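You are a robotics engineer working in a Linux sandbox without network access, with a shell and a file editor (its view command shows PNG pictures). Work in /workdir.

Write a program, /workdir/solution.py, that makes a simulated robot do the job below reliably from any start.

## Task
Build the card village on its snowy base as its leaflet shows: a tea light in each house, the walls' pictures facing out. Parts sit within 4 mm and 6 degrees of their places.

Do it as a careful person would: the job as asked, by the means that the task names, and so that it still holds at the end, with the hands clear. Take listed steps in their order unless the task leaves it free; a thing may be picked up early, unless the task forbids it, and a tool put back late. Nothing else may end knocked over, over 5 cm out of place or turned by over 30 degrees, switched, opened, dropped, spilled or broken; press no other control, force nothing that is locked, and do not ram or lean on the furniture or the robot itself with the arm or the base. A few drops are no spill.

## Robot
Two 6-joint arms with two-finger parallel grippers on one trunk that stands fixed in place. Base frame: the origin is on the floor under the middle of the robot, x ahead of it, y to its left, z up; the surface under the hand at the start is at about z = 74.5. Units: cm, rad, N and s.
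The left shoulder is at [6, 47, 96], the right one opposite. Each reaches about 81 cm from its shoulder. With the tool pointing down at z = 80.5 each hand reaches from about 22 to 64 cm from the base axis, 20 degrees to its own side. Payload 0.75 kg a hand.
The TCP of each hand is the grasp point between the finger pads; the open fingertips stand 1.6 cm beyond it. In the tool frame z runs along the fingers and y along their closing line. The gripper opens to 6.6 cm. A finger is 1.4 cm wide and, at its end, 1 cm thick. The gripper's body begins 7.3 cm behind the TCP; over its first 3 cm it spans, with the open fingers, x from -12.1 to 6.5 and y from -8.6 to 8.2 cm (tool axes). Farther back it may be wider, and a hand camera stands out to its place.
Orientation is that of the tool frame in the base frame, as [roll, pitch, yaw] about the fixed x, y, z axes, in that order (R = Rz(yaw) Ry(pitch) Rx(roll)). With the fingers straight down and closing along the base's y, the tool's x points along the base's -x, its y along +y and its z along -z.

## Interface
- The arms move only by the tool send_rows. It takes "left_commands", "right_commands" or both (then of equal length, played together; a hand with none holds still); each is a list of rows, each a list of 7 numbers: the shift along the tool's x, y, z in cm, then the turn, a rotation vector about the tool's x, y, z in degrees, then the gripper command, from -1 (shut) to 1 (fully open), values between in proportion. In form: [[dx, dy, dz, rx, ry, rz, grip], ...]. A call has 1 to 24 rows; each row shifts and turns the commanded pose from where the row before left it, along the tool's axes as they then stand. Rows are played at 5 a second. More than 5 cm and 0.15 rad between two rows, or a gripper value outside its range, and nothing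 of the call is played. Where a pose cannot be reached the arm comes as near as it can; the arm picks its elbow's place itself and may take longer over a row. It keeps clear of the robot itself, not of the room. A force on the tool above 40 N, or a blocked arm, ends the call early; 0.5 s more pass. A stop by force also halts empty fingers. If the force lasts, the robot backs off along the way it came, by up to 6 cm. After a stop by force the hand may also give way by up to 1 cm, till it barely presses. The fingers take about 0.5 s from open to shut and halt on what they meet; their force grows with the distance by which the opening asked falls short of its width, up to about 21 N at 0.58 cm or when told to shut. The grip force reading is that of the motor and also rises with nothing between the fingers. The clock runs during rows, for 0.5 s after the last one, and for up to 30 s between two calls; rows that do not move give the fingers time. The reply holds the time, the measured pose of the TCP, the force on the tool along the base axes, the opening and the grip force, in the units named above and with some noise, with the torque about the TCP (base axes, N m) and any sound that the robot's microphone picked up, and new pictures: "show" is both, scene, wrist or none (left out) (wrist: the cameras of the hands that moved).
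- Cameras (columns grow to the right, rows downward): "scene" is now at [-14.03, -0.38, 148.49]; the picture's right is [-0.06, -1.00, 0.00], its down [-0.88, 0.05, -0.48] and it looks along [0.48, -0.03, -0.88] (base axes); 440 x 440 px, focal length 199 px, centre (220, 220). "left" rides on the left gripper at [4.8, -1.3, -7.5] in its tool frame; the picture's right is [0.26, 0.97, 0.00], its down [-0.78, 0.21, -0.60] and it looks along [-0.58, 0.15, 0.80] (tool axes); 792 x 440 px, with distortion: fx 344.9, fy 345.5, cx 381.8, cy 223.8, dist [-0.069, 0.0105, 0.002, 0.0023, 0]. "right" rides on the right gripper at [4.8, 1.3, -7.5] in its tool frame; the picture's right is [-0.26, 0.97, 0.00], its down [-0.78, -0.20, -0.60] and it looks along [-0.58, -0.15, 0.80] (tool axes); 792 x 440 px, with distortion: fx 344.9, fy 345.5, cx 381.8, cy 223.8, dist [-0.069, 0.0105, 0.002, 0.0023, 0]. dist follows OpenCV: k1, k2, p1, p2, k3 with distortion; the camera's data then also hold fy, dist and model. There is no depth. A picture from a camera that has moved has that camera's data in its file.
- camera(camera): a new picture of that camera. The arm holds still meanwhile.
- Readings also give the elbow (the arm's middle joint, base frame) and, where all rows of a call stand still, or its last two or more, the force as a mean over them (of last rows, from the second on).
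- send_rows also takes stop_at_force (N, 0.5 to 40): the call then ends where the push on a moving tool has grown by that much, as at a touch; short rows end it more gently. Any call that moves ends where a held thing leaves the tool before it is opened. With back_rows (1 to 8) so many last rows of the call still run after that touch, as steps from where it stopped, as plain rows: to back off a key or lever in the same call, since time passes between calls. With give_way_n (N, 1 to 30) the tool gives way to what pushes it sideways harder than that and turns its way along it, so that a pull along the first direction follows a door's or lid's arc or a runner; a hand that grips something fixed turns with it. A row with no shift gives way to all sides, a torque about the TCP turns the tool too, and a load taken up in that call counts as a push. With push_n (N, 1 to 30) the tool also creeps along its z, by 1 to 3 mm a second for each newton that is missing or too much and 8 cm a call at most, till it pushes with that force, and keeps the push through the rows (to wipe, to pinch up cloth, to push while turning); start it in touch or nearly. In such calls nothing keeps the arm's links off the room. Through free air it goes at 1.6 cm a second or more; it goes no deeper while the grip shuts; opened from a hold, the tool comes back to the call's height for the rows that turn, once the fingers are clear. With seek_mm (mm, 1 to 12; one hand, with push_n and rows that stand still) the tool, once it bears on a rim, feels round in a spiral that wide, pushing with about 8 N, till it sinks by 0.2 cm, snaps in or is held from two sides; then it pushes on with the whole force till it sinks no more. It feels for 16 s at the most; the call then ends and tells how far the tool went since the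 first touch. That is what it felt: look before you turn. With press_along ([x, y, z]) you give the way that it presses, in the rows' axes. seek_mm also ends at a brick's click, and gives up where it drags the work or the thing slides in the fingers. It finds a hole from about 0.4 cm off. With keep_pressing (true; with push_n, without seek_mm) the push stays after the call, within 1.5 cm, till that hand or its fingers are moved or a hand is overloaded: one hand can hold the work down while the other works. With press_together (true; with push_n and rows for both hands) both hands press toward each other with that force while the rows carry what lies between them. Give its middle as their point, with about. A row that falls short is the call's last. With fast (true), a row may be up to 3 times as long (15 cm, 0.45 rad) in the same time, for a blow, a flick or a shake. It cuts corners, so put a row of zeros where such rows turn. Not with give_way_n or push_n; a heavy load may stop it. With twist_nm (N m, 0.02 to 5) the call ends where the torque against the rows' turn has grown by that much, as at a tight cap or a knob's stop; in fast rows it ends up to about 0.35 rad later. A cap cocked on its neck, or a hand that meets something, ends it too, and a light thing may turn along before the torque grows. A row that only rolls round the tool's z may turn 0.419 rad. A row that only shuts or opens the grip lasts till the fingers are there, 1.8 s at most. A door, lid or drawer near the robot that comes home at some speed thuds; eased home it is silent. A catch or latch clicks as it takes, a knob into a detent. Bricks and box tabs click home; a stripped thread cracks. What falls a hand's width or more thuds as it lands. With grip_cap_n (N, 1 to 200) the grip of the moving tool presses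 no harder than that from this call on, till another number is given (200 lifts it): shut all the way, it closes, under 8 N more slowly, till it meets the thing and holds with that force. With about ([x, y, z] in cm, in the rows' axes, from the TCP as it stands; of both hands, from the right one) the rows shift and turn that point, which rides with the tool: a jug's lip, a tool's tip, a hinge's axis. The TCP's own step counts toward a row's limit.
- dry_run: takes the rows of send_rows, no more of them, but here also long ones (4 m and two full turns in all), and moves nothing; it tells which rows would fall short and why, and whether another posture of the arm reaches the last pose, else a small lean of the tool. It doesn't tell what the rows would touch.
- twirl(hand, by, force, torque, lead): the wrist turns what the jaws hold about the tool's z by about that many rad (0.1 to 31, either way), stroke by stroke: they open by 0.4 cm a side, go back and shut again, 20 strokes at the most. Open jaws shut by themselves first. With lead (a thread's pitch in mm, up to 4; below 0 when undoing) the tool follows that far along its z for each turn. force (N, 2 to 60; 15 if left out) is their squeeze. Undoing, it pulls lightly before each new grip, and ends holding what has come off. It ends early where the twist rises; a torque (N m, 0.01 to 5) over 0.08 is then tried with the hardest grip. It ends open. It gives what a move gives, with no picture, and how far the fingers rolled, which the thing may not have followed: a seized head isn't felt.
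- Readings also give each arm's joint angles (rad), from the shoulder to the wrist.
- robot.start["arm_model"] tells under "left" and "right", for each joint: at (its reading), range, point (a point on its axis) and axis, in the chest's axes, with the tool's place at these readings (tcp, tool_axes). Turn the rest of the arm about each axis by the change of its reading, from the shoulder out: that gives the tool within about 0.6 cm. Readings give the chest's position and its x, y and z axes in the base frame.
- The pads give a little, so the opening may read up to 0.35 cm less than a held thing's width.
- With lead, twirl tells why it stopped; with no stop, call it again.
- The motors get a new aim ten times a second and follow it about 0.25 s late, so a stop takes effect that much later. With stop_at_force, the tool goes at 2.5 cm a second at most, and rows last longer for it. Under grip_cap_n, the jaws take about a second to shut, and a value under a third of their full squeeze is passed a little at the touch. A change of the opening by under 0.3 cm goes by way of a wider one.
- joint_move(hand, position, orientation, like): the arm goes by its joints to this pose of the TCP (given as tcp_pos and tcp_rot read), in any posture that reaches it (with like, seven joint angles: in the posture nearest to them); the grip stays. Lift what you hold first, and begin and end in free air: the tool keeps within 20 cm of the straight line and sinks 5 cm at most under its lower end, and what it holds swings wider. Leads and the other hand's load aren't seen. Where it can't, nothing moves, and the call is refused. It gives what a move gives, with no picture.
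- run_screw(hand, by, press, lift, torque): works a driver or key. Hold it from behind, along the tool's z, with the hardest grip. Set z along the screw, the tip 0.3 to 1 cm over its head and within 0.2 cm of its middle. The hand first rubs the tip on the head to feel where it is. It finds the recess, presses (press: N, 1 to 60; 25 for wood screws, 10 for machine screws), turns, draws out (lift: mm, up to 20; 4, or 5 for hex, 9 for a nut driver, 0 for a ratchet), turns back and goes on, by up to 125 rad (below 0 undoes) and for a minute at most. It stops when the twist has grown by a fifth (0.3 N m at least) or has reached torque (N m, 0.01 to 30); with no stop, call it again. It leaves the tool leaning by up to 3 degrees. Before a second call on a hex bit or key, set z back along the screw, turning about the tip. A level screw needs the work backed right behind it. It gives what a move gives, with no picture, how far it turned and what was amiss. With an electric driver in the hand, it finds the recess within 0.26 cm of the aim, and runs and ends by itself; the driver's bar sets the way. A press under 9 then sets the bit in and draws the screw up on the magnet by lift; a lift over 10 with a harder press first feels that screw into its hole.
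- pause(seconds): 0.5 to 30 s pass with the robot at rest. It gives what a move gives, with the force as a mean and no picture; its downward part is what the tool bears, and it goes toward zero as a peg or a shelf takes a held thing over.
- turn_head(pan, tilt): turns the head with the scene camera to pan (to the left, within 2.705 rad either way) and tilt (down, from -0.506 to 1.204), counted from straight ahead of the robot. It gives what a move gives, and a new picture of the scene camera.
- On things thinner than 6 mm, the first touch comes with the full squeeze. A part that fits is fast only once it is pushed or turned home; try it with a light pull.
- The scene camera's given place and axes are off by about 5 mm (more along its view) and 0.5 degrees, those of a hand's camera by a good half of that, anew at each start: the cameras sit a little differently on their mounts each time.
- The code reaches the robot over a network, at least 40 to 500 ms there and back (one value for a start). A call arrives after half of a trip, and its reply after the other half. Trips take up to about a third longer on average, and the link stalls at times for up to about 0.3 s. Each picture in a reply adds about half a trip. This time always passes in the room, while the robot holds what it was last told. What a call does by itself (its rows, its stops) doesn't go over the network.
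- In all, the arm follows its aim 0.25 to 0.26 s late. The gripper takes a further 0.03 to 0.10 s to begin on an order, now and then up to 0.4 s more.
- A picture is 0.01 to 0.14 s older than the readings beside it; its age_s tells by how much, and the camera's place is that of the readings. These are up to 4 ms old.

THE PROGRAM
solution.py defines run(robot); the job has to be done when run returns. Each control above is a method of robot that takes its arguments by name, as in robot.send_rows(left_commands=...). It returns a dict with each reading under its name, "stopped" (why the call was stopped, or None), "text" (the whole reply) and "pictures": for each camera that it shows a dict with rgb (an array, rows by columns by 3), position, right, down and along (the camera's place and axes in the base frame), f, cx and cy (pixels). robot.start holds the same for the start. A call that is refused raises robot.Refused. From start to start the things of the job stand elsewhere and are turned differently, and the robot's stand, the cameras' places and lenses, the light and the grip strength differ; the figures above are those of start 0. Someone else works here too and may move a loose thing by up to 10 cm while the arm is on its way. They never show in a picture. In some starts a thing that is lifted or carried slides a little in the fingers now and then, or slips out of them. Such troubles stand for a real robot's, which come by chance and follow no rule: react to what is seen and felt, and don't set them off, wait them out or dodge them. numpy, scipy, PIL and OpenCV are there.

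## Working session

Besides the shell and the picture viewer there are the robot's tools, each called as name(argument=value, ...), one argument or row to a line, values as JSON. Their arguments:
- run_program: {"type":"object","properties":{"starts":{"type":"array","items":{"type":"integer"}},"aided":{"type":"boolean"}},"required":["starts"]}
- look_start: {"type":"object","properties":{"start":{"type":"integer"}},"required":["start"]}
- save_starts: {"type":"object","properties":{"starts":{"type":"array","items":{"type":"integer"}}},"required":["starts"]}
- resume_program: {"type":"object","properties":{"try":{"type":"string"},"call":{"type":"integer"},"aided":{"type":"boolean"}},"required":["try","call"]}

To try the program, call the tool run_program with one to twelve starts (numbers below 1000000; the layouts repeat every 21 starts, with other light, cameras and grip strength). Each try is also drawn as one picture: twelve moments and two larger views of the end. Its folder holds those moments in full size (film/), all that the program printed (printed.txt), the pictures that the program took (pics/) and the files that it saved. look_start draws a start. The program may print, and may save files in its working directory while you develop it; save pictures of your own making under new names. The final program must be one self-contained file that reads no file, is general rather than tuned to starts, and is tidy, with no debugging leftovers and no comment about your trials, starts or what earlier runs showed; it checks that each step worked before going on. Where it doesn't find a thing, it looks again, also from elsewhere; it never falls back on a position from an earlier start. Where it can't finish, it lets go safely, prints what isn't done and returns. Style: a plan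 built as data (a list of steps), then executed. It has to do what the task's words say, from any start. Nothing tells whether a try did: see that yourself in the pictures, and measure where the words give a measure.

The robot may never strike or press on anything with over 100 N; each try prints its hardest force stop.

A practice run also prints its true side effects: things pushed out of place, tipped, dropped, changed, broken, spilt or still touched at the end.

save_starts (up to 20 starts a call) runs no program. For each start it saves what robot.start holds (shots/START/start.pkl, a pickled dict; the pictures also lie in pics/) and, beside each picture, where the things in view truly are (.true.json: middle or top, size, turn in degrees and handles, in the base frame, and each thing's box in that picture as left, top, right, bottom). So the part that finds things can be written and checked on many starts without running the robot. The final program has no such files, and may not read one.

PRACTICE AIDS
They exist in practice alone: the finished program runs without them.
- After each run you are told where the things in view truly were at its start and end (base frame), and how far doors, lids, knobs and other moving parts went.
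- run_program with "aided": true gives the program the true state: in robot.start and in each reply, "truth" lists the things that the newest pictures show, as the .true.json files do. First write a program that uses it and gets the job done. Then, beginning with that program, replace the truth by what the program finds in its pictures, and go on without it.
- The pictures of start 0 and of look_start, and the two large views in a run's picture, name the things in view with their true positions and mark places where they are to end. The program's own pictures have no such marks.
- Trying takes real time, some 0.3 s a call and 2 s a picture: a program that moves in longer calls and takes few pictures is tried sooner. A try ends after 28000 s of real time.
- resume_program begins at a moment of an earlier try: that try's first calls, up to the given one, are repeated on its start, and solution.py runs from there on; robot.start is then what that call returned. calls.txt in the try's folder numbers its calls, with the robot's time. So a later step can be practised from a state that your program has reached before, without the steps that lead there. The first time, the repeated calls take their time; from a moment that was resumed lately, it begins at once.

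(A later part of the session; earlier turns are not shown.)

```bash
cd /workdir && cat src/f_bench.py
```

```text
# ---------------------------------------------------------------- the bench: seeing and moving among the things

ROBOT = np.vstack([box(LEDGE[:1], range(-60, 61), LEDGE[1:])]
                  + [shoulder(side) + box(range(-9, 10, 3), range(-9, 10, 3), range(-12, 7, 3)) for side in SIGN])
TABLETOP = box(range(27, 77, 3), range(-51, 52, 3), [TABLE + 1])
LOW, HIGH = TABLE + 5, TABLE + 13       # floors for travel: above the small things, wherever they are, and above all
Outlook = collections.namedtuple("Outlook", "worth arm q")


def headroom(points, floor):
    """How far points stay from a floor and from the robot's platform."""
    return min(points[:, 2].min() - floor, (points[:, ::2] - LEDGE).max(1).min())


def cloud(bodies):
    """Points all over some bodies, in the room."""
    return np.vstack([np.zeros((0, 3))] + [apply(body.pose, body.shape.dots) for body in bodies])


def strides(a, b):
    """Postures on the straight way from one to another, so close that no part of the arm moves far between them."""
    return np.linspace(a, b, int(abs(b - a) @ (50, 50, 45, 15, 25, 10) / 2.5) + 2)[1:]


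class Bench:
    """Keeps track of the things on the table and moves the hands among them."""

    def __init__(self, robot):
        self.robot = robot
        self.arms = [Arm(robot, side) for side in SIGN]
        self.lenses = dict(robot.start["pictures"])
        self.balance = dict.fromkeys(self.lenses, np.ones(3))
        self.dice = np.random.default_rng(0)
        self.base = self.rack = None
        self.parts, self.floor = [], HIGH
        self.clutter = self.litter = np.zeros((0, 3))       # other things: points on their outside, and on their feet
        self.views, self.latest = [], []        # the pictures of the last search, and of the last look
        self.doubted, self.trusted = [], []     # things that may have moved, and things just found where they were

    def other(self, arm):
        return self.arms[1 - self.arms.index(arm)]

    def by_distance(self, point):
        return sorted(self.arms, key=lambda arm: np.linalg.norm(shoulder(arm.side) - point))

    def holder(self, part):
        return next((arm for arm in self.arms if arm.held is part), None)

    @property
    def things(self):
        return [thing for thing in (self.base, self.rack) if thing] + self.parts

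    @property
    def grounded(self):
        """The things that stand on the table itself."""
        return [self.base, self.rack] + [part for part in self.parts if part.place and not part.place.board]

    def riders(self, thing):
        """A thing and all that stands on it."""
        return [thing] + [part for part in self.parts if part.place and part.place.board is thing]

    @property
    def slotted(self):
        """The cards that stand in the slots of the base."""
        return [part for part in self.parts if part.place and part.place.board is self.base and part.place.slot]

    def roofs_over(self, card):
        return [part for part in self.riders(self.base)[1:] if part.kind == "roof" and part.covers(card.pose[:3, 3], 0)]

    # ---- room to move

    def obstacles(self, *ignored):
        ignored += tuple(arm.held for arm in self.arms)
        return np.vstack([ROBOT, self.clutter, cloud(thing for thing in self.things if thing not in ignored)])

    def gauge(self, arm, ghosts=()):
        """A function that tells how much room an arm and its load have in a posture: all round, and above the floor."""
        other = self.other(arm)
        points = self.obstacles()
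        neighbour = cloud(body for body in (other.hand, other.forearm, other.held, *ghosts) if body)

        def room(q):
            frames = arm.frames(q)
            moving = [(arm.hand.shape, frames[-1]), (arm.forearm.shape, frames[3])]
            if arm.held:
                moving.append((arm.held.shape, frames[-1] @ arm.hold))
            corners = np.vstack([apply(pose, shape.corners) for shape, pose in moving])
            gaps = [min(shape.gap(pose, points), shape.gap(pose, neighbour) - 1.5) for shape, pose in moving]
            return np.array([min(*gaps, headroom(corners, TABLE)), corners[:, 2].min() - self.floor])
        return room

    def roomy(self, arm, pose, least):
        """The opening, from the least one up, that keeps the fingers farthest from everything on their way to a pose."""
        clouds = [self.clutter, self.litter] + [cloud([thing]) for thing in self.things]

        def risk(opening):
            hand = hand_shape(arm.side, opening)
            return sum(np.exp(-3 * hand.gap(pose @ shift(z=-back), points)) for points in clouds for back in (0, 2.5))
        return min(np.minimum(least + 0.4 * np.arange(6), OPEN).round(1), key=risk)

    def detour(self, arm, q, size):
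        """A posture near another, mostly above it and toward the shoulder; None if the one drawn is out of reach."""
        pose = arm.tool(q)
        home = unit((shoulder(arm.side) - pose[:3, 3]) * (1, 1, 0))
        move = size * (self.dice.uniform(0.2, 1) * Z + self.dice.uniform(-0.1, 0.7) * home + self.dice.normal(0, 0.15, 3))
        via = arm.posture(shift(*move) @ pose, 0.2)
        return via if via is not None and abs(via - q).max() < 2 else None

    def clear_way(self, arm, goal):
        """The postures between which an arm can go straight, to get to a goal. Ways are grown from both ends till they meet."""
        room = self.gauge(arm)
        ends = [(arm.tool(q), room(q) - 0.3) for q in (arm.q, goal)]

        def clear(a, b, care):
            for q in np.roll(strides(a, b)[::-1], 3, axis=0):
                wanted = [np.minimum(gaps, care ** 3 * gaps) + np.dot(apart(arm.tool(q), end), (1, 0.1)) * care ** 3 * np.array([0.2, 0.5])
                          for end, gaps in ends]
                if (room(q) < np.min(wanted, axis=0, initial=2.2 * care)).any():
                    return False
            return True
        if clear(arm.q, goal, 1):
            return [arm.q, goal]
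        trees = [[arm.q]], [[goal]]
        for attempt in range(300):
            own, others, care = trees[attempt % 2], trees[1 - attempt % 2], 1 - attempt / 600
            way = own[self.dice.integers(len(own)) * (attempt % 6 > 3)]
            via = self.detour(arm, way[-1], self.dice.uniform(5, min(8 + attempt / 3, 20)))
            if via is not None and clear(way[-1], via, care):
                own.append(way + [via])
                for other in others[:1] + others[1:][-3:]:
                    if clear(via, other[-1], care):
                        return (own[-1] + other[::-1])[::-1 if attempt % 2 else 1]
        raise NoWay(f"no clear way for the {arm.side} hand")

    def travel(self, arm, goal):
        """Takes an arm to a posture, starting and stopping gently."""
        arm.trim = np.eye(4)
        arm.anchor(arm.aim)
        arm.refresh()
        way = self.clear_way(arm, goal)
        stops = np.vstack([arm.q] + list(map(strides, way, way[1:])))
        times = (1 - np.cos(np.linspace(0, np.pi, int(len(stops) * 0.7) + 4)[1:])) / 2 * (len(stops) - 1)
        arm.follow(np.transpose([np.interp(times, range(len(stops)), column) for column in stops.T]))

    def watch(self, outlooks):
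        """Goes to the best outlook that there is a way to; returns the arm that went."""
        for _, arm, q in sorted(outlooks, key=lambda outlook: -outlook.worth)[:4]:
            with contextlib.suppress(NoWay):
                self.travel(arm, q)
                return arm
        raise NoWay("there is no place to look from")

    def park(self, arm):
        goal = arm.posture(shift(27, 33 * SIGN[arm.side], 104) @ turn(Z, -25 * SIGN[arm.side]) @ DOWN)
        if abs(goal - arm.q).max() > 0.15:
            self.travel(arm, goal)
        if not arm.held and arm.grip < OPEN:
            arm.jaws(OPEN)

    # ---- seeing

    def imagine(self, arm, q):
        """The view that an arm's camera has in a posture."""
        hand = Body(arm.hand.name, arm.tool(q), arm.hand.shape)
        others = [Body(b.name, b.pose, b.shape) for b in (self.other(arm).hand, self.other(arm).forearm)]
        return View(self.lenses[arm.side], hand, arm.mounting, self.balance[arm.side], [hand] + others)

    def shoot(self, *arms):
        """New pictures from hands that stand still."""
        reply = self.robot.send_rows(show="wrist", **{arm.side + "_commands": [arm.row(np.zeros(6))] for arm in arms})
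        self.lenses.update(reply["pictures"])
        for arm in self.arms:
            arm.read(reply)
        return [self.imagine(arm, arm.q) for arm in arms]

    def viewpoints(self, arm, target, distances, elevations, count, ghosts=()):
        """Postures, well clear of everything, from which an arm's camera looks at a point."""
        draws = self.dice.uniform(*np.transpose([(0, 360), elevations, (0, 360), distances]), (4000, 4))
        cameras = np.tile(shift(*target), (len(draws), 1, 1))
        cameras[:, :3, :3] = Rotation.from_euler("ZYZ", draws[:, :3] + (0, 90, 0), degrees=True).as_matrix()
        cameras[:, :3, 3] -= cameras[:, :3, 2] * draws[:, 3:]
        q, ease = arm.postures(cameras @ turn(X, -16) @ inverse(arm.mounting))
        room = self.gauge(arm, ghosts)
        easy = q[(ease > 0.45) & (abs(q[:, 3]) < 1.7) & (abs(q[:, 5]) < 2.6)][:8 * count]
        return list(itertools.islice((posture for posture in easy if (room(posture) > (2.4, 0)).all()), count))

    def rebalance(self, view, name, points, colour):
        """Sets a camera's colour balance by points that mostly have a known colour."""
        points = points[view.sees(points, self.parts)]
        if len(points) >= 5:
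            seen = np.percentile(view.colours(view.pixels(points)[None])[0], 60, axis=0)
            view.balance = self.balance[name] = view.balance * colour / seen
            del view.image

    def whiten(self, view, name):
        spots = self.base.shape.patches
        self.rebalance(view, name, apply(self.base.pose, spots[(spots[:, 6:9] == WHITE).all(1), :3]), WHITE)

    def calibrate(self, arm, wanted=6):
        """Looks at the base from several sides, to learn where the arm truly is at its readings."""
        known = np.diag(Arm.DOUBT ** -2.0)
        arm.errors, arm.sightings = 0 * Arm.DOUBT, []
        for _ in range(2 * wanted):
            if len(arm.sightings) >= wanted:
                return
            first = not arm.sightings
            places = self.viewpoints(arm, self.base.pose[:3, 3] + (2, 3 * SIGN[arm.side], 0),
                                     (30, 36) if first else (22, 34), (55, 85) if first else (35, 85), 40)
            gains = []
            for q in places:
                J = np.c_[jacobian(arm.side, q), adjoint(inverse(arm.tool(q)) @ shift(*shoulder(arm.side))), adjoint(arm.mounting)]
                gains.append(J.T @ (J / spread(0.06, 0.12)[:, None] ** 2))
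            best = int(np.argmax([np.linalg.slogdet(known + gain)[1] for gain in gains]))
            self.travel(arm, places[best])
            view, = self.shoot(arm)
            guess = view.body.pose
            if first:
                self.rebalance(view, arm.side, TABLETOP, WOOD)
            across, down = slide(view, self.things, self.parts, 64 if len(arm.sightings) < 2 else 24) / view.focal
            view.body.pose = view.pose @ spin([down, -across, 0]) @ inverse(view.mounting)
            ties = [Tie(view.body, guess, (1.5, 6))] + [self.tie(thing, 0.5) for thing in self.things if thing is not self.base]
            sets = fit([view], self.things, self.things, ties, (16, 10, 6, 4, 2.5, 1.5))
            good, total = support(sets, self.base)
            self.note("calibrate", arm.side, good, total, apart(guess, view.body.pose), sets=sets)
            if good > max(150, 0.5 * total):
                self.whiten(view, arm.side)
                known = known + gains[best]
                self.views.append(view)
                arm.sightings.append((arm.q, view.pose))
                misfit = arm.calibrate()
                self.note("misfit", misfit)
                if misfit > 0.4:
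                    break
        raise Trouble(f"the {arm.side} camera does not find the base where it was")

    def tie(self, thing, doubt):
        """What is known of where a thing stands before a picture is taken."""
        place = thing.place
        if place and place.board:
            return Tie(thing, place.offset @ turn(X, thing.lean), (0.08, 0.03, 0.05, 1.5, 0.3, 0.3), place.board)
        if thing.toppled:
            slope = np.cross(Y * np.sign(thing.pose[2, 1]), thing.pose[2, :3])
            pose, tilt = (thing.pose @ spin(slope), 0.05) if np.linalg.norm(slope) < 4 * DEG else (thing.pose, 12 * doubt)
            low = min(apply(pose, thing.shape.corners), key=lambda corner: corner[2])
            level = TABLE + BOARD * (self.base.covers(low, 0) or self.rack.covers(low, 0))
            return Tie(thing, shift(z=level - low[2]) @ pose, (doubt, doubt, 0.02, tilt, tilt, 12 * doubt),
                       frame=inverse(pose) @ shift(*low))
        return Tie(thing, shift(*thing.pose[:2, 3], TABLE + thing.foot) @ turn(Z, yaw(thing.pose)),
                   (doubt, doubt, 0.02, 0.05, 0.05, doubt * (12 if place else 3)))

    def note(self, *words, sets=None):
        pass

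    def doubt(self, sets):
        """Marks the things that the pictures should show, but don't."""
        for thing in self.grounded:
            good, total = support(sets, *self.riders(thing))
            if good < 0.2 * total - 6 and thing not in self.trusted and (thing is not self.rack or self.riders(thing)[1:]):
                self.note("doubted", thing.name, good, total)
                self.doubted.append(thing)

    def sight_lean(self, card):
        """A card rests in its slot upright or leaning either way; notes which, if the last pictures tell clearly."""
        trials, pose = [], card.pose
        top = EAVES[card.colour] - 0.5 if self.roofs_over(card) else np.inf      # a roof's edges pass for a gable's
        for lean in (-LEAN, 0, LEAN):
            card.pose = card.place.pose @ turn(X, lean)
            sets = fit(self.latest, [card], self.things, [Tie(card, card.pose, (0.08, 0.04, 0.03, 0.6, 0.2, 0.3))], (3, 1.5))
            evidence = sum(edges.weight @ ((abs(edges.errors()[0]) < 1) & (edges.rows[:, 2] < top)) for edges in sets)
            trials.append((evidence, between(card.place.pose, card.pose)[3] / DEG, card.pose))
        best, lean, seen = max(trials, key=lambda trial: trial[0])
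        if best > 8 + 1.8 * max((evidence for evidence, other, _ in trials if abs(other - lean) > 2), default=0):
            card.lean, card.sure, pose = lean, True, seen
        card.pose = pose

    def adjust(self, arms, things):
        """Corrects some hands, their loads and some things by the last pictures."""
        hands = {arm: view.body for arm, view in zip(arms, self.latest)}
        ties = [Tie(hand, hand.pose, (0.12, 0.2)) for hand in hands.values()]
        ties += [arm.clasp(hands.get(arm)) for arm in self.arms if arm.held]
        ties += [self.tie(thing, 0.15) for thing in things if not self.holder(thing)]
        sets = fit(self.latest, things, things, ties, (8, 5, 3, 1.5))
        for arm, hand in hands.items():
            arm.trim = hand.pose @ inverse(arm.hand.pose) @ arm.trim
        for arm in self.arms:
            if arm.held:
                arm.hold = inverse(arm.tool(arm.q)) @ arm.held.pose
            arm.refresh()
        for part in self.grounded[2:]:
            part.place = on_table(part.pose)
        return sets

    def look(self, *arms):
        """Takes pictures and learns from them; returns the edges that they show."""
        self.rack.shape = rack_shape(tuple((*place.offset[:2, 3], kind) for kind, _, place in rack_places(self.rack)
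                                           if all(apart(place.pose, part.pose)[0] > 2 for part in self.parts)))
        self.latest = self.shoot(*arms)
        things = [thing for thing in self.things if not any(thing in self.riders(other) for other in self.doubted)]
        sets, leans = self.adjust(arms, things), {card: card.lean for card in self.slotted if card in things}
        for card in leans:
            self.sight_lean(card)
        if any(abs(card.lean - lean) > 2 for card, lean in leans.items()):
            sets = self.adjust(arms, things)
        self.doubt(sets)
        self.note("leans", *(f"{card.name.replace(' ', '-')}:{card.lean:.1f}{'' if card.sure else '?'}" for card in self.slotted))
        return sets

    def outlooks(self, arm, part, poses, ghosts=()):
        """Postures from which an arm's camera sees a part at some poses, past the ghosts of the other hand, each with its worth."""
        places, middle = [], apply(poses[-1], part.shape.corners.mean(0) * 0.6)
        for distances in ((17, 26), (24, 34), (32, 44), (42, 60)):
            if len(places) < 25:
                places += self.viewpoints(arm, middle, distances, (15, 65), 35, ghosts)
        edges = part.shape.edges[::3]
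        points, normals = np.vstack([apply(pose, edges[:, :3]) for pose in poses]), edges[:, 6:9] @ poses[-1][:3, :3].T
        contrast = np.where(likeness(edges[:, 9:12], np.array(KRAFT)) > 0.3, 0.35, 1)
        marks = np.vstack([apply(b.pose, b.shape.edges[::16, :3]) for b in self.things if b is not part])
        marks = marks[np.linalg.norm(marks - middle, axis=1) < 16]
        blockers = [b for b in self.parts + list(ghosts[:1]) if b is not part]

        def worth(q):
            view = self.imagine(arm, q)
            view.arms = view.arms[:1 if ghosts else 3]
            seen, known = (view.sees(p, blockers, 15) for p in (points, marks))
            rays = (view.pose[:3, 3] - points).reshape(len(poses), -1, 3)
            facing = np.clip((unit(rays) * normals).sum(-1), 0, 1)
            slant = np.sin(2 * np.arccos(facing)) * (facing > 0.25)
            shown = (seen.reshape(slant.shape) * slant * contrast / np.linalg.norm(rays, axis=-1)).sum(1)
            return np.sqrt(shown).sum() ** 2 * min(known.sum() + 5, 30) / (1 + 0.05 * abs(q - arm.q).sum())
        return [Outlook(worth(q), arm, q) for q in places]
```

```bash
cd /workdir && cat src/g_route.py
```

```text
# ---------------------------------------------------------------- grips, places and routes

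Grip = collections.namedtuple("Grip", "pose width price")       # the tool in a part's frame
Visit = collections.namedtuple("Visit", "price place")          # how a hand serves a place
Leg = collections.namedtuple("Leg", "arm grip pick put")
Move = collections.namedtuple("Move", "job part price")
SPARE = 1.3         # how much wider than a part the fingers open
HOVER = 0.45        # how far above the mouth of its place a part is lined up
BACK = 5.0          # how far a hand stands back before it takes a part


@functools.lru_cache(None)
def grips(kind, colour):
    """The ways to hold a part, with the tool tilted about the line that the fingers close along."""
    found, eaves = [], EAVES.get(colour, 0)
    for tilt in range(-70, 71, 5):
        sine, tool = np.sin(tilt * DEG), turn(Y, -tilt)
        if kind == "light":
            choices = [(shift(0.5 * sine, 0, 0.7 + 0.7 * abs(sine)) @ tool @ shift(z=1.6), 3.8, 0),
                       (shift(0.4 * sine, 0, 1.95 + 0.7 * abs(sine)) @ tool @ shift(z=1.6), 0.9, 1.2)]
        elif kind == "roof":
            choices = [(turn(Z, side) @ shift(0.4 * sine, 0, tips + 0.3 * abs(sine)) @ tool @ shift(z=1.6), 1.7, 0)
                       for side, tips in ((0, 4.45), (90, 4.2))]
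        else:
            spots = {"window": [(x, eaves - 0.4) for x in (-1.6, -0.8, 0, 1.5)], "short": [(0, 4.6)], "tall": [(0, 7.9)]}
            choices = [(shift(-np.sign(tilt) * x, 0, z) @ tool @ shift(z=back) @ turn(Z, flip), CARD, 0.1 * abs(x) + 0.5 * back)
                       for x, z in spots.get(kind, [(0, eaves + 1.5), (1.5, eaves + 0.6)])
                       for back in (0, 0.7) for flip in ((0, 180) if colour else (0,))]
        found += [Grip(pose @ DOWN, width, price + (tilt / 70) ** 2) for pose, width, price in choices]
    return found


@functools.lru_cache(None)
def edge_grips(kind, colour):
    """The ways to hold a lying card across its width, with a corner of each fingertip down on the table."""
    width, eaves = 5.5 if kind == "window" else 6.2, EAVES.get(colour, 0)
    rows = {"short": [(2.4, 4.3)], "tall": [(2.4, 4.4), (4.4, 3.4)]}.get(kind, [(eaves - 1, width), (eaves / 2, width)])
    found = []
    for (z, width), side, way, tilt in itertools.product(rows, (90, 270), (-1, 1), (35, 40, 45, 50, 55, 60, 70, 80, 90, 105, 120)):
        cosine, sine = 0.68 * np.cos(tilt * DEG), 0.68 * np.sin(tilt * DEG)
        tip = turn(Z, side) @ shift(way * (0.25 - abs(cosine)), 0, z - sine * np.sign(90 - tilt))
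        found.append(Grip(tip @ turn(Y, -way * tilt) @ shift(z=1.6) @ DOWN, width, 0.5))
    return found


class Part(Body):
    """A piece of the village. Unless a hand holds it, it stands at a place; once that is the right one, it has a job."""

    def __init__(self, kind, colour, place):
        super().__init__(f"{colour} {kind}" if colour else kind, place.pose, part_shape(kind, colour))
        self.kind, self.colour, self.place, self.job = kind, colour, place, None
        self.lean, self.sure = 0.0, False       # how it leans in a slot of the base, and whether that was seen since the last touch

    @property
    def grips(self):
        return grips(self.kind, self.colour) + (edge_grips(self.kind, self.colour) if self.toppled else [])

    @property
    def turns(self):
        """The turns about its upright that leave it looking the same."""
        return range(0, 360, 15 if self.kind == "light" else 360 if self.colour else 180)


class Place:
    """Where a part can stand, on a board or on the table; the height of its mouth, and of the stops on the way down to that."""

    def __init__(self, board, offset, slot=None, mouth=TAB, stops=(2.6,)):
        self.board, self.offset, self.slot, self.mouth, self.stops = board, offset, slot, mouth, stops

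    @property
    def pose(self):
        return self.board.pose @ self.offset if self.board else self.offset

    def above(self, height):
        return shift(z=height) @ self.pose

    def moved(self, change):
        return Place(self.board, self.offset @ change, self.slot, self.mouth, self.stops)


def on_table(pose):
    return Place(None, pose, mouth=0.3 if pose[2, 2] > 0.9 else 0)


def rack_places(rack):
    """What stands in the rack at first, and where."""
    for y, (first, names) in RACK_ROWS.items():
        for index, name in enumerate(names.split(", ")):
            colour, _, kind = name.rpartition(" ")
            yield kind, colour or None, Place(rack, shift(first + RACK_PITCH * index, y, -TAB * (kind == "tall")), kind)


class Job:
    """One place of the leaflet that is to be filled."""

    def __init__(self, base, task, lean, needs):
        self.task, (self.kind, self.house), self.place = task, task[:2], village_place(base, *task)
        self.lean, self.needs = lean, needs

    def takes(self, part):
        return part.kind == self.kind and part.colour in (None, self.house) and not part.job


def village_place(base, kind, house, side=0):
    """Where the leaflet puts a part."""
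    plot, lawn, eaves = shift(*PLOTS[house]), shift(*LAWNS[house]), EAVES[house]
    if kind == "light":
        return Place(base, plot, mouth=0.4)
    if kind == "roof":
        return Place(base, plot @ shift(z=eaves - 0.49), mouth=0, stops=(4.5, 1.5))
    if kind == "short":
        return Place(base, lawn, kind)
    if kind == "tall":
        return Place(base, lawn @ turn(Z, 90), mouth=3.0, stops=(7.6, 6.5, 5.0))
    stops = (eaves + 2.6, eaves + 1.2, 3.2) if kind == "window" else (2.6,)
    return Place(base, plot @ turn(Z, side) @ shift(y=-WALL_OFFSET), kind, TAB, stops)


class Router(Bench):
    """Works out with which hand and grip each part gets from where it is to where it belongs."""

    def __init__(self, robot):
        super().__init__(robot)
        self.mishaps = []       # hand poses at which something has gone wrong
        self.nerve = 0          # how often the margins have been cut for want of a route
        self.rack_home, self.first_places = None, []        # where the rack and the loose parts stood at first

    def wariness(self, arm, pose):
        return sum(np.exp(-np.dot(apart(pose, bad), (0.3, 0.04)) ** 2) for culprit, bad in self.mishaps if culprit is arm)

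    def visits(self, part, place, choices, points, only=None, onward=np.eye(4)):
        """The best visit to a place for each arm and grip that can make one, and can also follow a move onward from there."""
        poses, best = np.array([grip.pose for grip in choices]), {}
        points = points[np.linalg.norm(points - place.pose[:3, 3] - 12 * Z, axis=1) < 30]
        for arm, spot in itertools.product(self.arms, [place.moved(turn(Z, angle)) for angle in part.turns]):
            tools = np.array([spot.pose @ poses, spot.pose @ poses @ shift(z=-BACK)]
                             + [spot.above(stop) @ poses for stop in spot.stops] + [onward @ spot.pose @ poses])
            q, ease = arm.postures(tools)
            ease, jump = ease.min(0), np.ptp(np.nan_to_num(q), axis=0).max(-1)
            for index in np.flatnonzero((ease > 0.26 - 0.03 * self.nerve) & (jump < 1.6)):
                key, grip = (arm, index), choices[index]
                price = 4 * max(0.6 - ease[index], 0) ** 2 + self.wariness(arm, tools[0, index])
                if (only is not None and key not in only) or (key in best and best[key].price <= price):
                    continue
                gap = 9
                for stop, tool in enumerate(tools[:-1, index]):
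                    hand = hand_shape(arm.side, min(grip.width + SPARE * (stop < 2), OPEN))
                    gap = min(gap, hand.gap(tool, points), headroom(apply(tool, hand.corners), TABLE - 0.6))
                    if gap < 0.3:
                        break
                else:
                    price += 1.5 * max(1.3 - gap, 0) ** 2
                    if key not in best or price < best[key].price:
                        best[key] = Visit(price, spot)
        return best

    def picks(self, part, *gone):
        """The visits by which a standing part can be taken up, once some others are gone."""
        points = [self.obstacles(part, *gone)] + [self.litter] * (part.kind == "light")
        return self.visits(part, part.place, part.grips, np.vstack(points))

    def vacant(self, place, part):
        """Whether no other part stands at a place, except for the half that a fir is to cross."""
        return all(other is part or apart(place.pose, other.pose)[0] > 1 or (other.job and not place.slot) for other in self.parts)

    def clearings(self, part, *ghosts):
        """Places where the table is bare enough for a part."""
        points = np.vstack([self.obstacles(part), cloud(ghosts)])
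        spots = self.first_places + [on_table(self.base.pose @ shift(x, y, -BOARD) @ turn(Z, slant))
                                     for x in (-30, -22, -10, 0, 10, 22, 30) for y in (-12, -5, 2, 12)
                                     for slant in ((0, 45) if part.kind == "roof" else (0,))]
        if part.toppled:
            spots = [on_table(spot.above(CARD / 2) @ turn(Z, heading) @ turn(X, 90) @ shift(z=-3.5) @ turn(Z, face))
                     for spot in spots for heading in range(0, 360, 45) for face in (0, 180)]
        return [spot for spot in spots if apply(spot.pose, part.shape.corners)[:, 0].min() > LEDGE[0] + 6.5
                and part.shape.gap(spot.pose, points) > 0.9 and part.shape.gap(spot.pose, self.litter) > 0.6]

    def stations(self, part, *ghosts):
        """Free places, clear of some ghosts, where a part can be set down to be taken up anew."""
        if part.kind in LOOSE:
            return self.clearings(part, *ghosts)
        slots = [place for _, _, place in rack_places(self.rack)]
        slots += [village_place(self.base, kind, house, side) for house in PLOTS for kind, side in WALL_SIDES + (("short", 0),)]
        others = np.vstack([self.obstacles(part, self.base, self.rack), cloud(ghosts)])
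        return [slot.moved(turn(Z, flip)) for slot in slots for flip in ((0, 180) if part.colour else (0,))
                if 0 <= TAB_WIDTH[slot.slot] - TAB_WIDTH[part.kind] < 1.3
                and part.shape.gap(slot.pose, others) > (-0.02 if slot.slot == part.kind else 0.35)
                and self.vacant(slot, part)]

    def routes(self, part, goals):
        """The price and the legs of the cheapest route to one of some goals with one leg, then with up to two, then three."""
        points, choices = self.obstacles(part), part.grips

        def leg(picks, puts):
            prices = {key: 1 + choices[key[1]].price + picks[key].price + puts[key].price for key in picks if key in puts}
            if not prices:
                return np.inf, []
            key = min(prices, key=prices.get)
            return prices[key], [Leg(key[0], choices[key[1]], picks[key], puts[key])]

        def cheapest(*routes):
            return min(((sum(price for price, _ in legs), [leg for _, one in legs for leg in one]) for legs in routes),
                       key=lambda route: route[0])

        if part.place:
            first = self.picks(part)
        else:
            arm = self.holder(part)
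            first = {(arm, len(choices)): Visit(0, None)}
            choices = choices + [Grip(inverse(arm.hold), round(arm.opening, 1), 0)]
        last = dict(sorted((visit for goal in goals for visit in self.visits(part, goal, choices, points).items()),
                           key=lambda visit: -visit[1].price))
        best = leg(first, last)
        yield best
        stations = (self.clearings if part.toppled else self.stations)(part) if first and last else []
        stops = [self.visits(part, station, choices, points, {*first, *last}) for station in stations]
        starts, ends = [leg(first, stop) for stop in stops], [leg(stop, last) for stop in stops]
        best = cheapest([best], *zip(starts, ends))
        yield best
        stops = [self.visits(part, station, choices, points) for station in stations]
        yield cheapest([best], *((starts[i], leg(stops[i], stops[j]), ends[j])
                                 for i, j in itertools.permutations(range(len(stops)), 2) if starts[i][1] and ends[j][1]))

    def route(self, part, *goals):
        """The price and the legs of a good route; the price is infinite if there is none."""
        for count, (price, legs) in enumerate(self.routes(part, goals)):
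            if price < count + 2.3:
                break
        return price, legs

    @contextlib.contextmanager
    def supposing(self):
        """Lets things be moved in thought, and puts them back."""
        before = [(thing, vars(thing).copy()) for thing in self.things + self.arms]
        try:
            yield
        finally:
            for thing, state in before:
                vars(thing).update(state)

    def stand(self, thing, pose):
        """Takes a thing, with all that is on it, to stand on the table at a pose."""
        for part in self.riders(thing)[1:]:
            part.pose = pose @ inverse(thing.pose) @ part.pose
        thing.pose = pose
        if isinstance(thing, Part):
            thing.place = on_table(pose)

    def schedule(self, jobs, patience):
        """An order for the jobs of one step in which each part has a route: a list of moves, or None."""
        if not jobs:
            return []
        parts = [arm.held for arm in self.arms if arm.held] or self.parts
        prices = {(job, part): self.route(part, job.place)[0] for job in jobs for part in parts
                  if job.takes(part) and self.vacant(job.place, part)}

        def with_twin(choice):
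            rest = [min(price, 12) for (job, part), price in prices.items()
                    if job.takes(choice[1]) and job is not choice[0] and part is not choice[1]]
            return prices[choice] + 0.9 * sum(rest)
        for job, part in sorted((choice for choice in prices if prices[choice] < np.inf), key=with_twin):
            with self.supposing():
                part.place, part.pose, part.job = job.place, job.place.pose, job
                for arm in self.arms:
                    arm.held = None
                moves = self.schedule([other for other in jobs if other is not job], patience)
            if moves is not None:
                return [Move(job, part, prices[job, part])] + moves
            if next(patience, None) is None:
                break
        return None

    def hardship(self, steps):
        """How hard the parts of these steps are to take up, with most weight on the first step."""
        total, gone = 0, []
        for jobs in steps:
            parts = [part for part in self.parts if any(job.takes(part) for job in jobs)]
            for part in parts:
                choices = part.grips
                prices = [visit.price + 0.2 * choices[index].price for (_, index), visit in self.picks(part, *gone).items()]
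                total += (1 if gone else 3) * min([3] + prices)
            gone += parts
        return total

    def in_the_way(self, pose):
        """The loose parts that the rack would meet at a pose."""
        return [part for part in self.grounded[2:] if self.rack.shape.gap(pose, cloud([part])) < 0.7]

    def handier_rack(self, steps):
        """Where the rack, hardly moved from its first place, makes the parts easier to take up; None if nowhere."""
        points = self.obstacles(*self.riders(self.rack), *self.grounded[2:])
        least = min(0.7, self.rack.shape.gap(self.rack.pose, points))
        best, goal = self.hardship(steps) - 0.7, None
        for x, y, angle in itertools.product((0, -1.2, -2.4, -3.6), (-3, -1.5, 0, 1.5, 3), (-10, -5, -2.5, 0, 2.5, 5, 10)):
            pose = shift(x, y) @ self.rack_home @ turn(Z, angle)
            if np.hypot(x, y) < 3.95 and self.rack.shape.gap(pose, points) >= least:
                effort = np.dot(apart(self.rack.pose, pose), (0.08, 0.03)) + 2 * len(self.in_the_way(pose))
                with self.supposing():
                    self.stand(self.rack, pose)
                    best, goal = min((best, goal), (self.hardship(steps) + effort, pose), key=lambda choice: choice[0])
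        return goal
```

```bash
cd /workdir && cat src/c_vision.py; cat dev/k11.py; cat dev/ev.py; cat dev/end.py
```

```text
# ---------------------------------------------------------------- fitting shapes to pictures

def tint(rgb):
    """Hue and saturation of colours, whatever their brightness."""
    logs = np.log(np.maximum(rgb, 0) + 12.0)
    return logs[..., ::2] - logs[..., 1:2]


def likeness(seen, wanted, breadth=0.2):
    """How well seen colours fit wanted ones, from 0 to 1."""
    want = tint(wanted)
    width = breadth * (1 + np.linalg.norm(want, axis=-1))
    hue = ((tint(seen) - want) ** 2).sum(-1) / width ** 2
    level = np.log((seen.max(-1) + 5) / (wanted.max(-1) + 5))
    return np.exp(-0.5 * (hue + (np.maximum(level - 0.3, 0) / 0.25) ** 2 + (np.minimum(level + 0.8, 0) / 0.4) ** 2))


class Body:
    """Anything whose pose is estimated: a thing on the table or a hand."""

    place = None        # where a part stands
    toppled = False     # whether it is a card that is in no slot

    def __init__(self, name, pose, shape=None):
        self.name, self.pose, self.shape = name, pose, shape or Shape()

    @property
    def foot(self):
        """How high its frame is over what it stands on."""
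        return -self.shape.corners[:, 2].min()

    def covers(self, points, margin):
        """Which points lie over or under the body, or within a margin of that."""
        low, high = self.shape.bounds
        local = apply(inverse(self.pose), points)[..., :2]
        return ((local > low[:2, 0] - margin) & (local < high[:2, 0] + margin)).all(-1)


def mesh(bodies):
    """The triangles of some bodies and of the robot's platform, in the room."""
    platform = flat([(LEDGE[0], -200), (LEDGE[0], 200), (-60, 0)], LEDGE[1])
    return np.vstack([[platform]] + [apply(body.pose, body.shape.triangles) for body in bodies])


class Tie:
    """The belief that a body stands at anchor.pose @ offset (or at offset), give or take sigma (cm, degrees) in a frame on it."""

    def __init__(self, body, offset, sigma, anchor=None, frame=np.eye(4)):
        self.body, self.offset, self.anchor = body, offset, anchor
        self.weights = adjoint(inverse(frame)) / spread(*sigma)[:, None]


class View:
    """A picture, taken by a camera that rides on a body."""

    def __init__(self, picture, body, mounting, balance=1.0, arms=()):
        self.rgb, self.body, self.mounting, self.balance, self.arms = picture["rgb"], body, mounting, balance, list(arms)
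        self.focal = np.array([picture["f"], picture.get("fy", picture["f"])])
        self.centre = np.array([picture["cx"], picture["cy"]])
        self.distortion = picture.get("dist", np.zeros(5))
        self.size = np.array(self.rgb.shape[1::-1])

    def image(self):
        return cv2.GaussianBlur((self.rgb * self.balance).astype(np.float32), (0, 0), 0.7)

    @property
    def pose(self):
        return self.body.pose @ self.mounting

    def pixels(self, points):
        """Where points of the room lie in the picture; far outside it if they are out of sight."""
        local = apply(inverse(self.pose), points)
        depth = np.maximum(local[..., 2], 0.5)
        x, y = np.clip(local[..., 0] / depth, -1.8, 1.8), np.clip(local[..., 1] / depth, -1.8, 1.8)
        k1, k2, p1, p2, _ = self.distortion
        r2 = x * x + y * y
        scale = 1 + r2 * (k1 + k2 * r2)
        bent = np.stack([x * scale + 2 * p1 * x * y + p2 * (r2 + 2 * x * x),
                         y * scale + 2 * p2 * x * y + p1 * (r2 + 2 * y * y)], -1)
        return np.where(local[..., 2:] > 0.5, bent * self.focal + self.centre, -1e3)

    def shows(self, pixels, border=3):
        return ((pixels > border) & (pixels < self.size - 1 - border)).all(-1)

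    def colours(self, pixels):
        grid = pixels.reshape(-1, pixels.shape[-2], 2).astype(np.float32)
        parts = [cv2.remap(self.image, grid[i:i + 30000], None, cv2.INTER_LINEAR, borderMode=cv2.BORDER_REPLICATE)
                 for i in range(0, len(grid), 30000)]
        return np.vstack(parts).reshape(*pixels.shape[:-1], 3)

    def sees(self, points, bodies, border=3):
        """Which points are in the picture, and behind neither these bodies nor the arms."""
        seen = self.shows(self.pixels(points), border)
        rays, corners = points[seen] - self.pose[:3, 3], mesh([*bodies, *self.arms]) - self.pose[:3, 3]
        volume = np.linalg.det(corners)
        walls = np.cross(corners, np.roll(corners, -1, 1)) * np.sign(volume)[:, None, None]
        a, b, c = rays.astype(np.float32) @ walls.transpose(1, 2, 0).astype(np.float32)
        reach = 1 - 0.35 / np.linalg.norm(rays, axis=1, keepdims=True)
        seen[seen] = ~((a > 0) & (b > 0) & (c > 0) & ((a + b + c) * reach > abs(volume))).any(1)
        return seen


class Edges:
    """The edges of some bodies that a view should show, and where the picture has them. Faint ones count only as outlines."""

    def __init__(self, view, bodies, blockers):
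        self.view, self.bodies = view, bodies
        eye = view.pose[:3, 3]
        rows, owners = [np.zeros((0, 16))], [np.zeros(0, int)]
        for index, body in enumerate(bodies):
            edges = body.shape.edges
            points = apply(body.pose, edges[:, :3])
            rays, normals = unit(eye - points) @ body.pose[:3, :3], edges[:, 6:9]
            facing, inner = ((rays * n).sum(1) > 0.04 for n in (normals, np.cross(edges[:, 3:6], normals) * edges[:, 15:]))
            keep = np.flatnonzero(facing & ~inner & view.shows(view.pixels(points)))
            if len(keep):
                keep = keep[view.sees(points[keep], [b for b in blockers if b is not body or b.shape.hides_itself])]
            rows.append(edges[keep])
            owners.append(np.full(len(keep), index))
        self.rows, self.owner = np.vstack(rows), np.concatenate(owners)
        points, tangents, normals = self.placed(0), self.placed(3), self.placed(6)
        self.plain = (unit(eye - points) * normals).sum(1) > 0.2        # not seen at a graze
        self.start = view.pixels(points)
        along = unit(view.pixels(points + 0.01 * tangents) - self.start)
        self.inward = along[:, ::-1] * (1, -1)

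    def placed(self, column):
        """Points (column 0) or directions of the edges in the room."""
        poses = np.array([b.pose for b in self.bodies])[self.owner]
        turned = np.einsum("nij,nj->ni", poses[:, :3, :3], self.rows[:, column:column + 3])
        return turned + poses[:, :3, 3] if column == 0 else turned

    def scores(self, reach):
        """For each edge, how much each place across it, up to reach pixels off, looks like that edge."""
        offsets = np.arange(-reach - 3, reach + 3.1, 0.5)
        seen = self.view.colours(self.start[:, None] + offsets[:, None] * self.inward[:, None])
        inside, outside = self.rows[:, None, 9:12], self.rows[:, None, 12:15]
        change = seen[:, 7:-5] - seen[:, 5:-7]
        strength = np.linalg.norm(change, axis=-1)
        like = likeness(seen, inside)
        within, beyond = like[:, 10:-2], like[:, 2:-10]
        agree = np.maximum((unit(change) * unit(np.nan_to_num(inside - outside))).sum(-1), 0)
        differ = np.maximum(1 - beyond / np.maximum(within, 0.05), 0.25)
        known = np.isfinite(outside[..., 0])
        trust = within * np.where(known, agree ** 2, differ)
        return offsets[6:-6], strength * np.where(known, agree, 1), trust

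    def match(self, reach):
        """Finds each edge within reach pixels: sets its offset and the weight of the find."""
        offsets, strength, trust = self.scores(reach + 0.5)
        before, here, after = strength[:, :-2], strength[:, 1:-1], strength[:, 2:]
        quality = ((here >= before) & (here > after)) * trust[:, 1:-1] * here ** 2 / (here ** 2 + 64)
        best = (quality * np.sqrt(here) * np.exp(-(offsets[1:-1] / reach) ** 2)).argmax(1)
        at = np.arange(len(best)), best
        bow = np.minimum(before[at] - 2 * here[at] + after[at], -1e-6)
        self.found = offsets[1:-1][best] + 0.25 * np.clip((before[at] - after[at]) / bow, -1, 1)
        self.weight = np.where(quality[at] > 0.1, quality[at], 0)

    def errors(self):
        """Each edge's distance from its find in pixels, and how that changes as its point moves in the room."""
        points = self.placed(0)
        pixels = self.view.pixels(points)
        slopes = np.stack([((self.view.pixels(points + 0.01 * axis) - pixels) * self.inward).sum(1) / 0.01
                           for axis in (X, Y, Z)], 1)
        return ((pixels - self.start) * self.inward).sum(1) - self.found, slopes, points


def leverage(pose, points, slopes):
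    """Carries slopes at points over to a twist of the pose that the points ride on."""
    R = pose[:3, :3]
    return np.c_[slopes @ R, np.cross(points - pose[:3, 3], slopes) @ R]


def solve(sets, ties, scale):
    """One robust least-squares step for all tied bodies."""
    free = list(dict.fromkeys(tie.body for tie in ties))
    slot = {body: slice(6 * i, 6 * i + 6) for i, body in enumerate(free)}
    rows, errors = [], []
    for tie in ties:
        J = np.zeros((6, 6 * len(free)))
        J[:, slot[tie.body]] = np.eye(6)
        if tie.anchor in slot:
            J[:, slot[tie.anchor]] = -adjoint(inverse(tie.offset))
        expected = tie.offset if tie.anchor is None else tie.anchor.pose @ tie.offset
        rows.append(tie.weights @ J)
        errors.append(tie.weights @ between(expected, tie.body.pose))
    for edges in sets:
        error, slopes, points = edges.errors()
        J = np.zeros((len(error), 6 * len(free)))
        if edges.view.body in slot:
            J[:, slot[edges.view.body]] -= leverage(edges.view.body.pose, points, slopes)
        for index, body in enumerate(edges.bodies):
            if body in slot:
                own = edges.owner == index
                J[own, slot[body]] += leverage(body.pose, points[own], slopes[own])
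        weight = np.sqrt(edges.weight) / (1 + (error / scale) ** 2) / max(scale, 0.8)
        rows.append(J * weight[:, None])
        errors.append(error * weight)
    J, error = np.vstack(rows), np.concatenate(errors)
    change = -np.linalg.solve(J.T @ J, J.T @ error)
    for body in free:
        body.pose = body.pose @ step(change[slot[body]])


def fit(views, bodies, blockers, ties, reaches):
    """Moves the tied bodies till the shapes match the pictures, searching ever more narrowly; returns the edges."""
    for reach in reaches:
        sets = [edges for edges in (Edges(view, bodies, blockers) for view in views) if len(edges.rows)]
        for edges in sets:
            edges.match(reach)
        for scale in (reach / 1.5, reach / 2.5, reach / 3):
            solve(sets, ties, scale)
    return sets


def support(sets, *bodies):
    """How many edges of some bodies the pictures confirm, and how many they should show."""
    good = total = 0
    for edges in sets:
        own = edges.plain & np.isin(edges.owner, [i for i, body in enumerate(edges.bodies) if body in bodies])
        good += (own & (edges.weight > 0) & (abs(edges.errors()[0]) < 1.0)).sum()
        total += own.sum()
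    return good, total


def sighted(sets, *bodies):
    good, total = support(sets, *bodies)
    return good >= max(12, 0.25 * total)


def belied(sets, *bodies):
    good, total = support(sets, *bodies)
    return good < 0.25 * total - 4


def slide(view, bodies, blockers, reach):
    """The shift of the picture, up to reach pixels, that best lays the shapes' colours on it."""
    edges = Edges(view, bodies, blockers)
    if not len(edges.rows):
        return np.zeros(2)
    every = slice(None, None, max(1, len(edges.rows) // 250))
    start, inward, inside = edges.start[every], edges.inward[every], edges.rows[every, 9:12]
    best = np.zeros(2)
    for span, pitch in ((reach, 4), (4, 1)):
        grid = best + np.array(list(itertools.product(np.arange(-span, span + 1, pitch), repeat=2)))
        within, beyond = (likeness(view.colours(start + grid[:, None] + d * inward), inside) for d in (pitch + 1, -pitch - 1))
        score = (within * (1 - beyond)).sum(1) * (1 - 0.2 * (grid ** 2).sum(1) / reach ** 2)
        best = grid[score.argmax()]
    return best

import sys
exec(open('dev/l1.py').read().split('if __name__')[0])
ims=[]
for spec in sys.argv[1:]:
    run,n=spec.split(':'); b=load(f'runs/{run}/look{int(n):04d}.pkl'); a=[a for a in b.arms if a.held][0]; h0=a.hold
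    sets=b.look(*b.shot); print(between(h0,a.hold)/spread(1,1),[support([s],a.held) for s in sets])
    for e in sets:
        k=5; px=e.view.pixels(apply(a.held.pose,a.held.shape.corners)); c=np.clip((px.min(0)+px.max(0))/2,(90,90),e.view.size-90).astype(int)
        im=overlay(e,k)[::-1,::-1][(c[1]-90)*k:(c[1]+90)*k,(c[0]-90)*k:(c[0]+90)*k][::-1,::-1]
        ims.append((255*(im/255.)**0.7))
save(np.vstack([np.hstack(ims[i:i+2]) for i in range(0,len(ims),2)]),'tmp/b.png')
# events only
import sys,re
for run in sys.argv[1:]:
    L=open(f'runs/{run}/notes.txt').read().split('\n'); out=[]
    cnt=lambda k: sum(len(l.split())>1 and l.split()[1]==k for l in L)
    print('==',run,{k:cnt(k) for k in ('LEG','plunged','wriggled','PLUMB','examined','TOW')},'blind',sum('examined' in l and int(re.search(r'\[(\d+)',l).group(1))<20 for l in L))
    for l in L:
        w=l.split()
        if len(w)<2: continue
        if w[0]=='!' or 'Error' in l or w[1] in ('TROUBLE','towed','found','doubted','fallen') or w[0].startswith('@') or w[1]=='resight' and not re.search(r'\[-?0.00 -?0.00 -?0.00 -?0.00',l): print('  ',l.strip().replace('@work  @advance  ','').replace('@deliver  @deliver  ','')[:150])
        if w[1] in('way','lifted','sunk','plunged','wriggled','down','drawn') and float(w[-1])>1.5: print('   strain',l[:100])
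    print('  ',[l for l in L if ' leans ' in l][-1][:250].replace('window','w').replace('red-','r').replace('blue-','b'))
# end.py: paste "truly, at the end" lines on stdin
import sys,re,numpy as np
exec(open('dev/common.py').read())
for line in sys.stdin:
    if 'middle' not in line: continue
    T=[(n.strip(),np.array(eval(c)),float(a)) for n,c,a in re.findall(r'([a-z \-]+) middle (\[[^\]]*\]), turned (-?[\d.]+)',line)]
    _,c,a=[t for t in T if t[0].endswith('village base')][0]; B=shift(*c[:2],TABLE+BOARD)@turn(Z,a); out=[]
    for n,c,t in T:
        p=apply(inverse(B),c); k=n.split()[0]; h='red' if p[0]<0 else 'blue'; x,y=PLOTS[h]
        want={'door':(x,y-2.95),'gable':(x,y+2.95),'window':(x+2.95*np.sign(p[0]-x),y),'snowy':(x,y),'battery':(x,y),'short':LAWNS[h],'tall':LAWNS[h]}.get(k)
        if want: out.append(f"{h[0]}{k[:4]}({p[0]-want[0]:.2f},{p[1]-want[1]:.2f},z{p[2]:.1f})")
    print(line[:3],*out)
```

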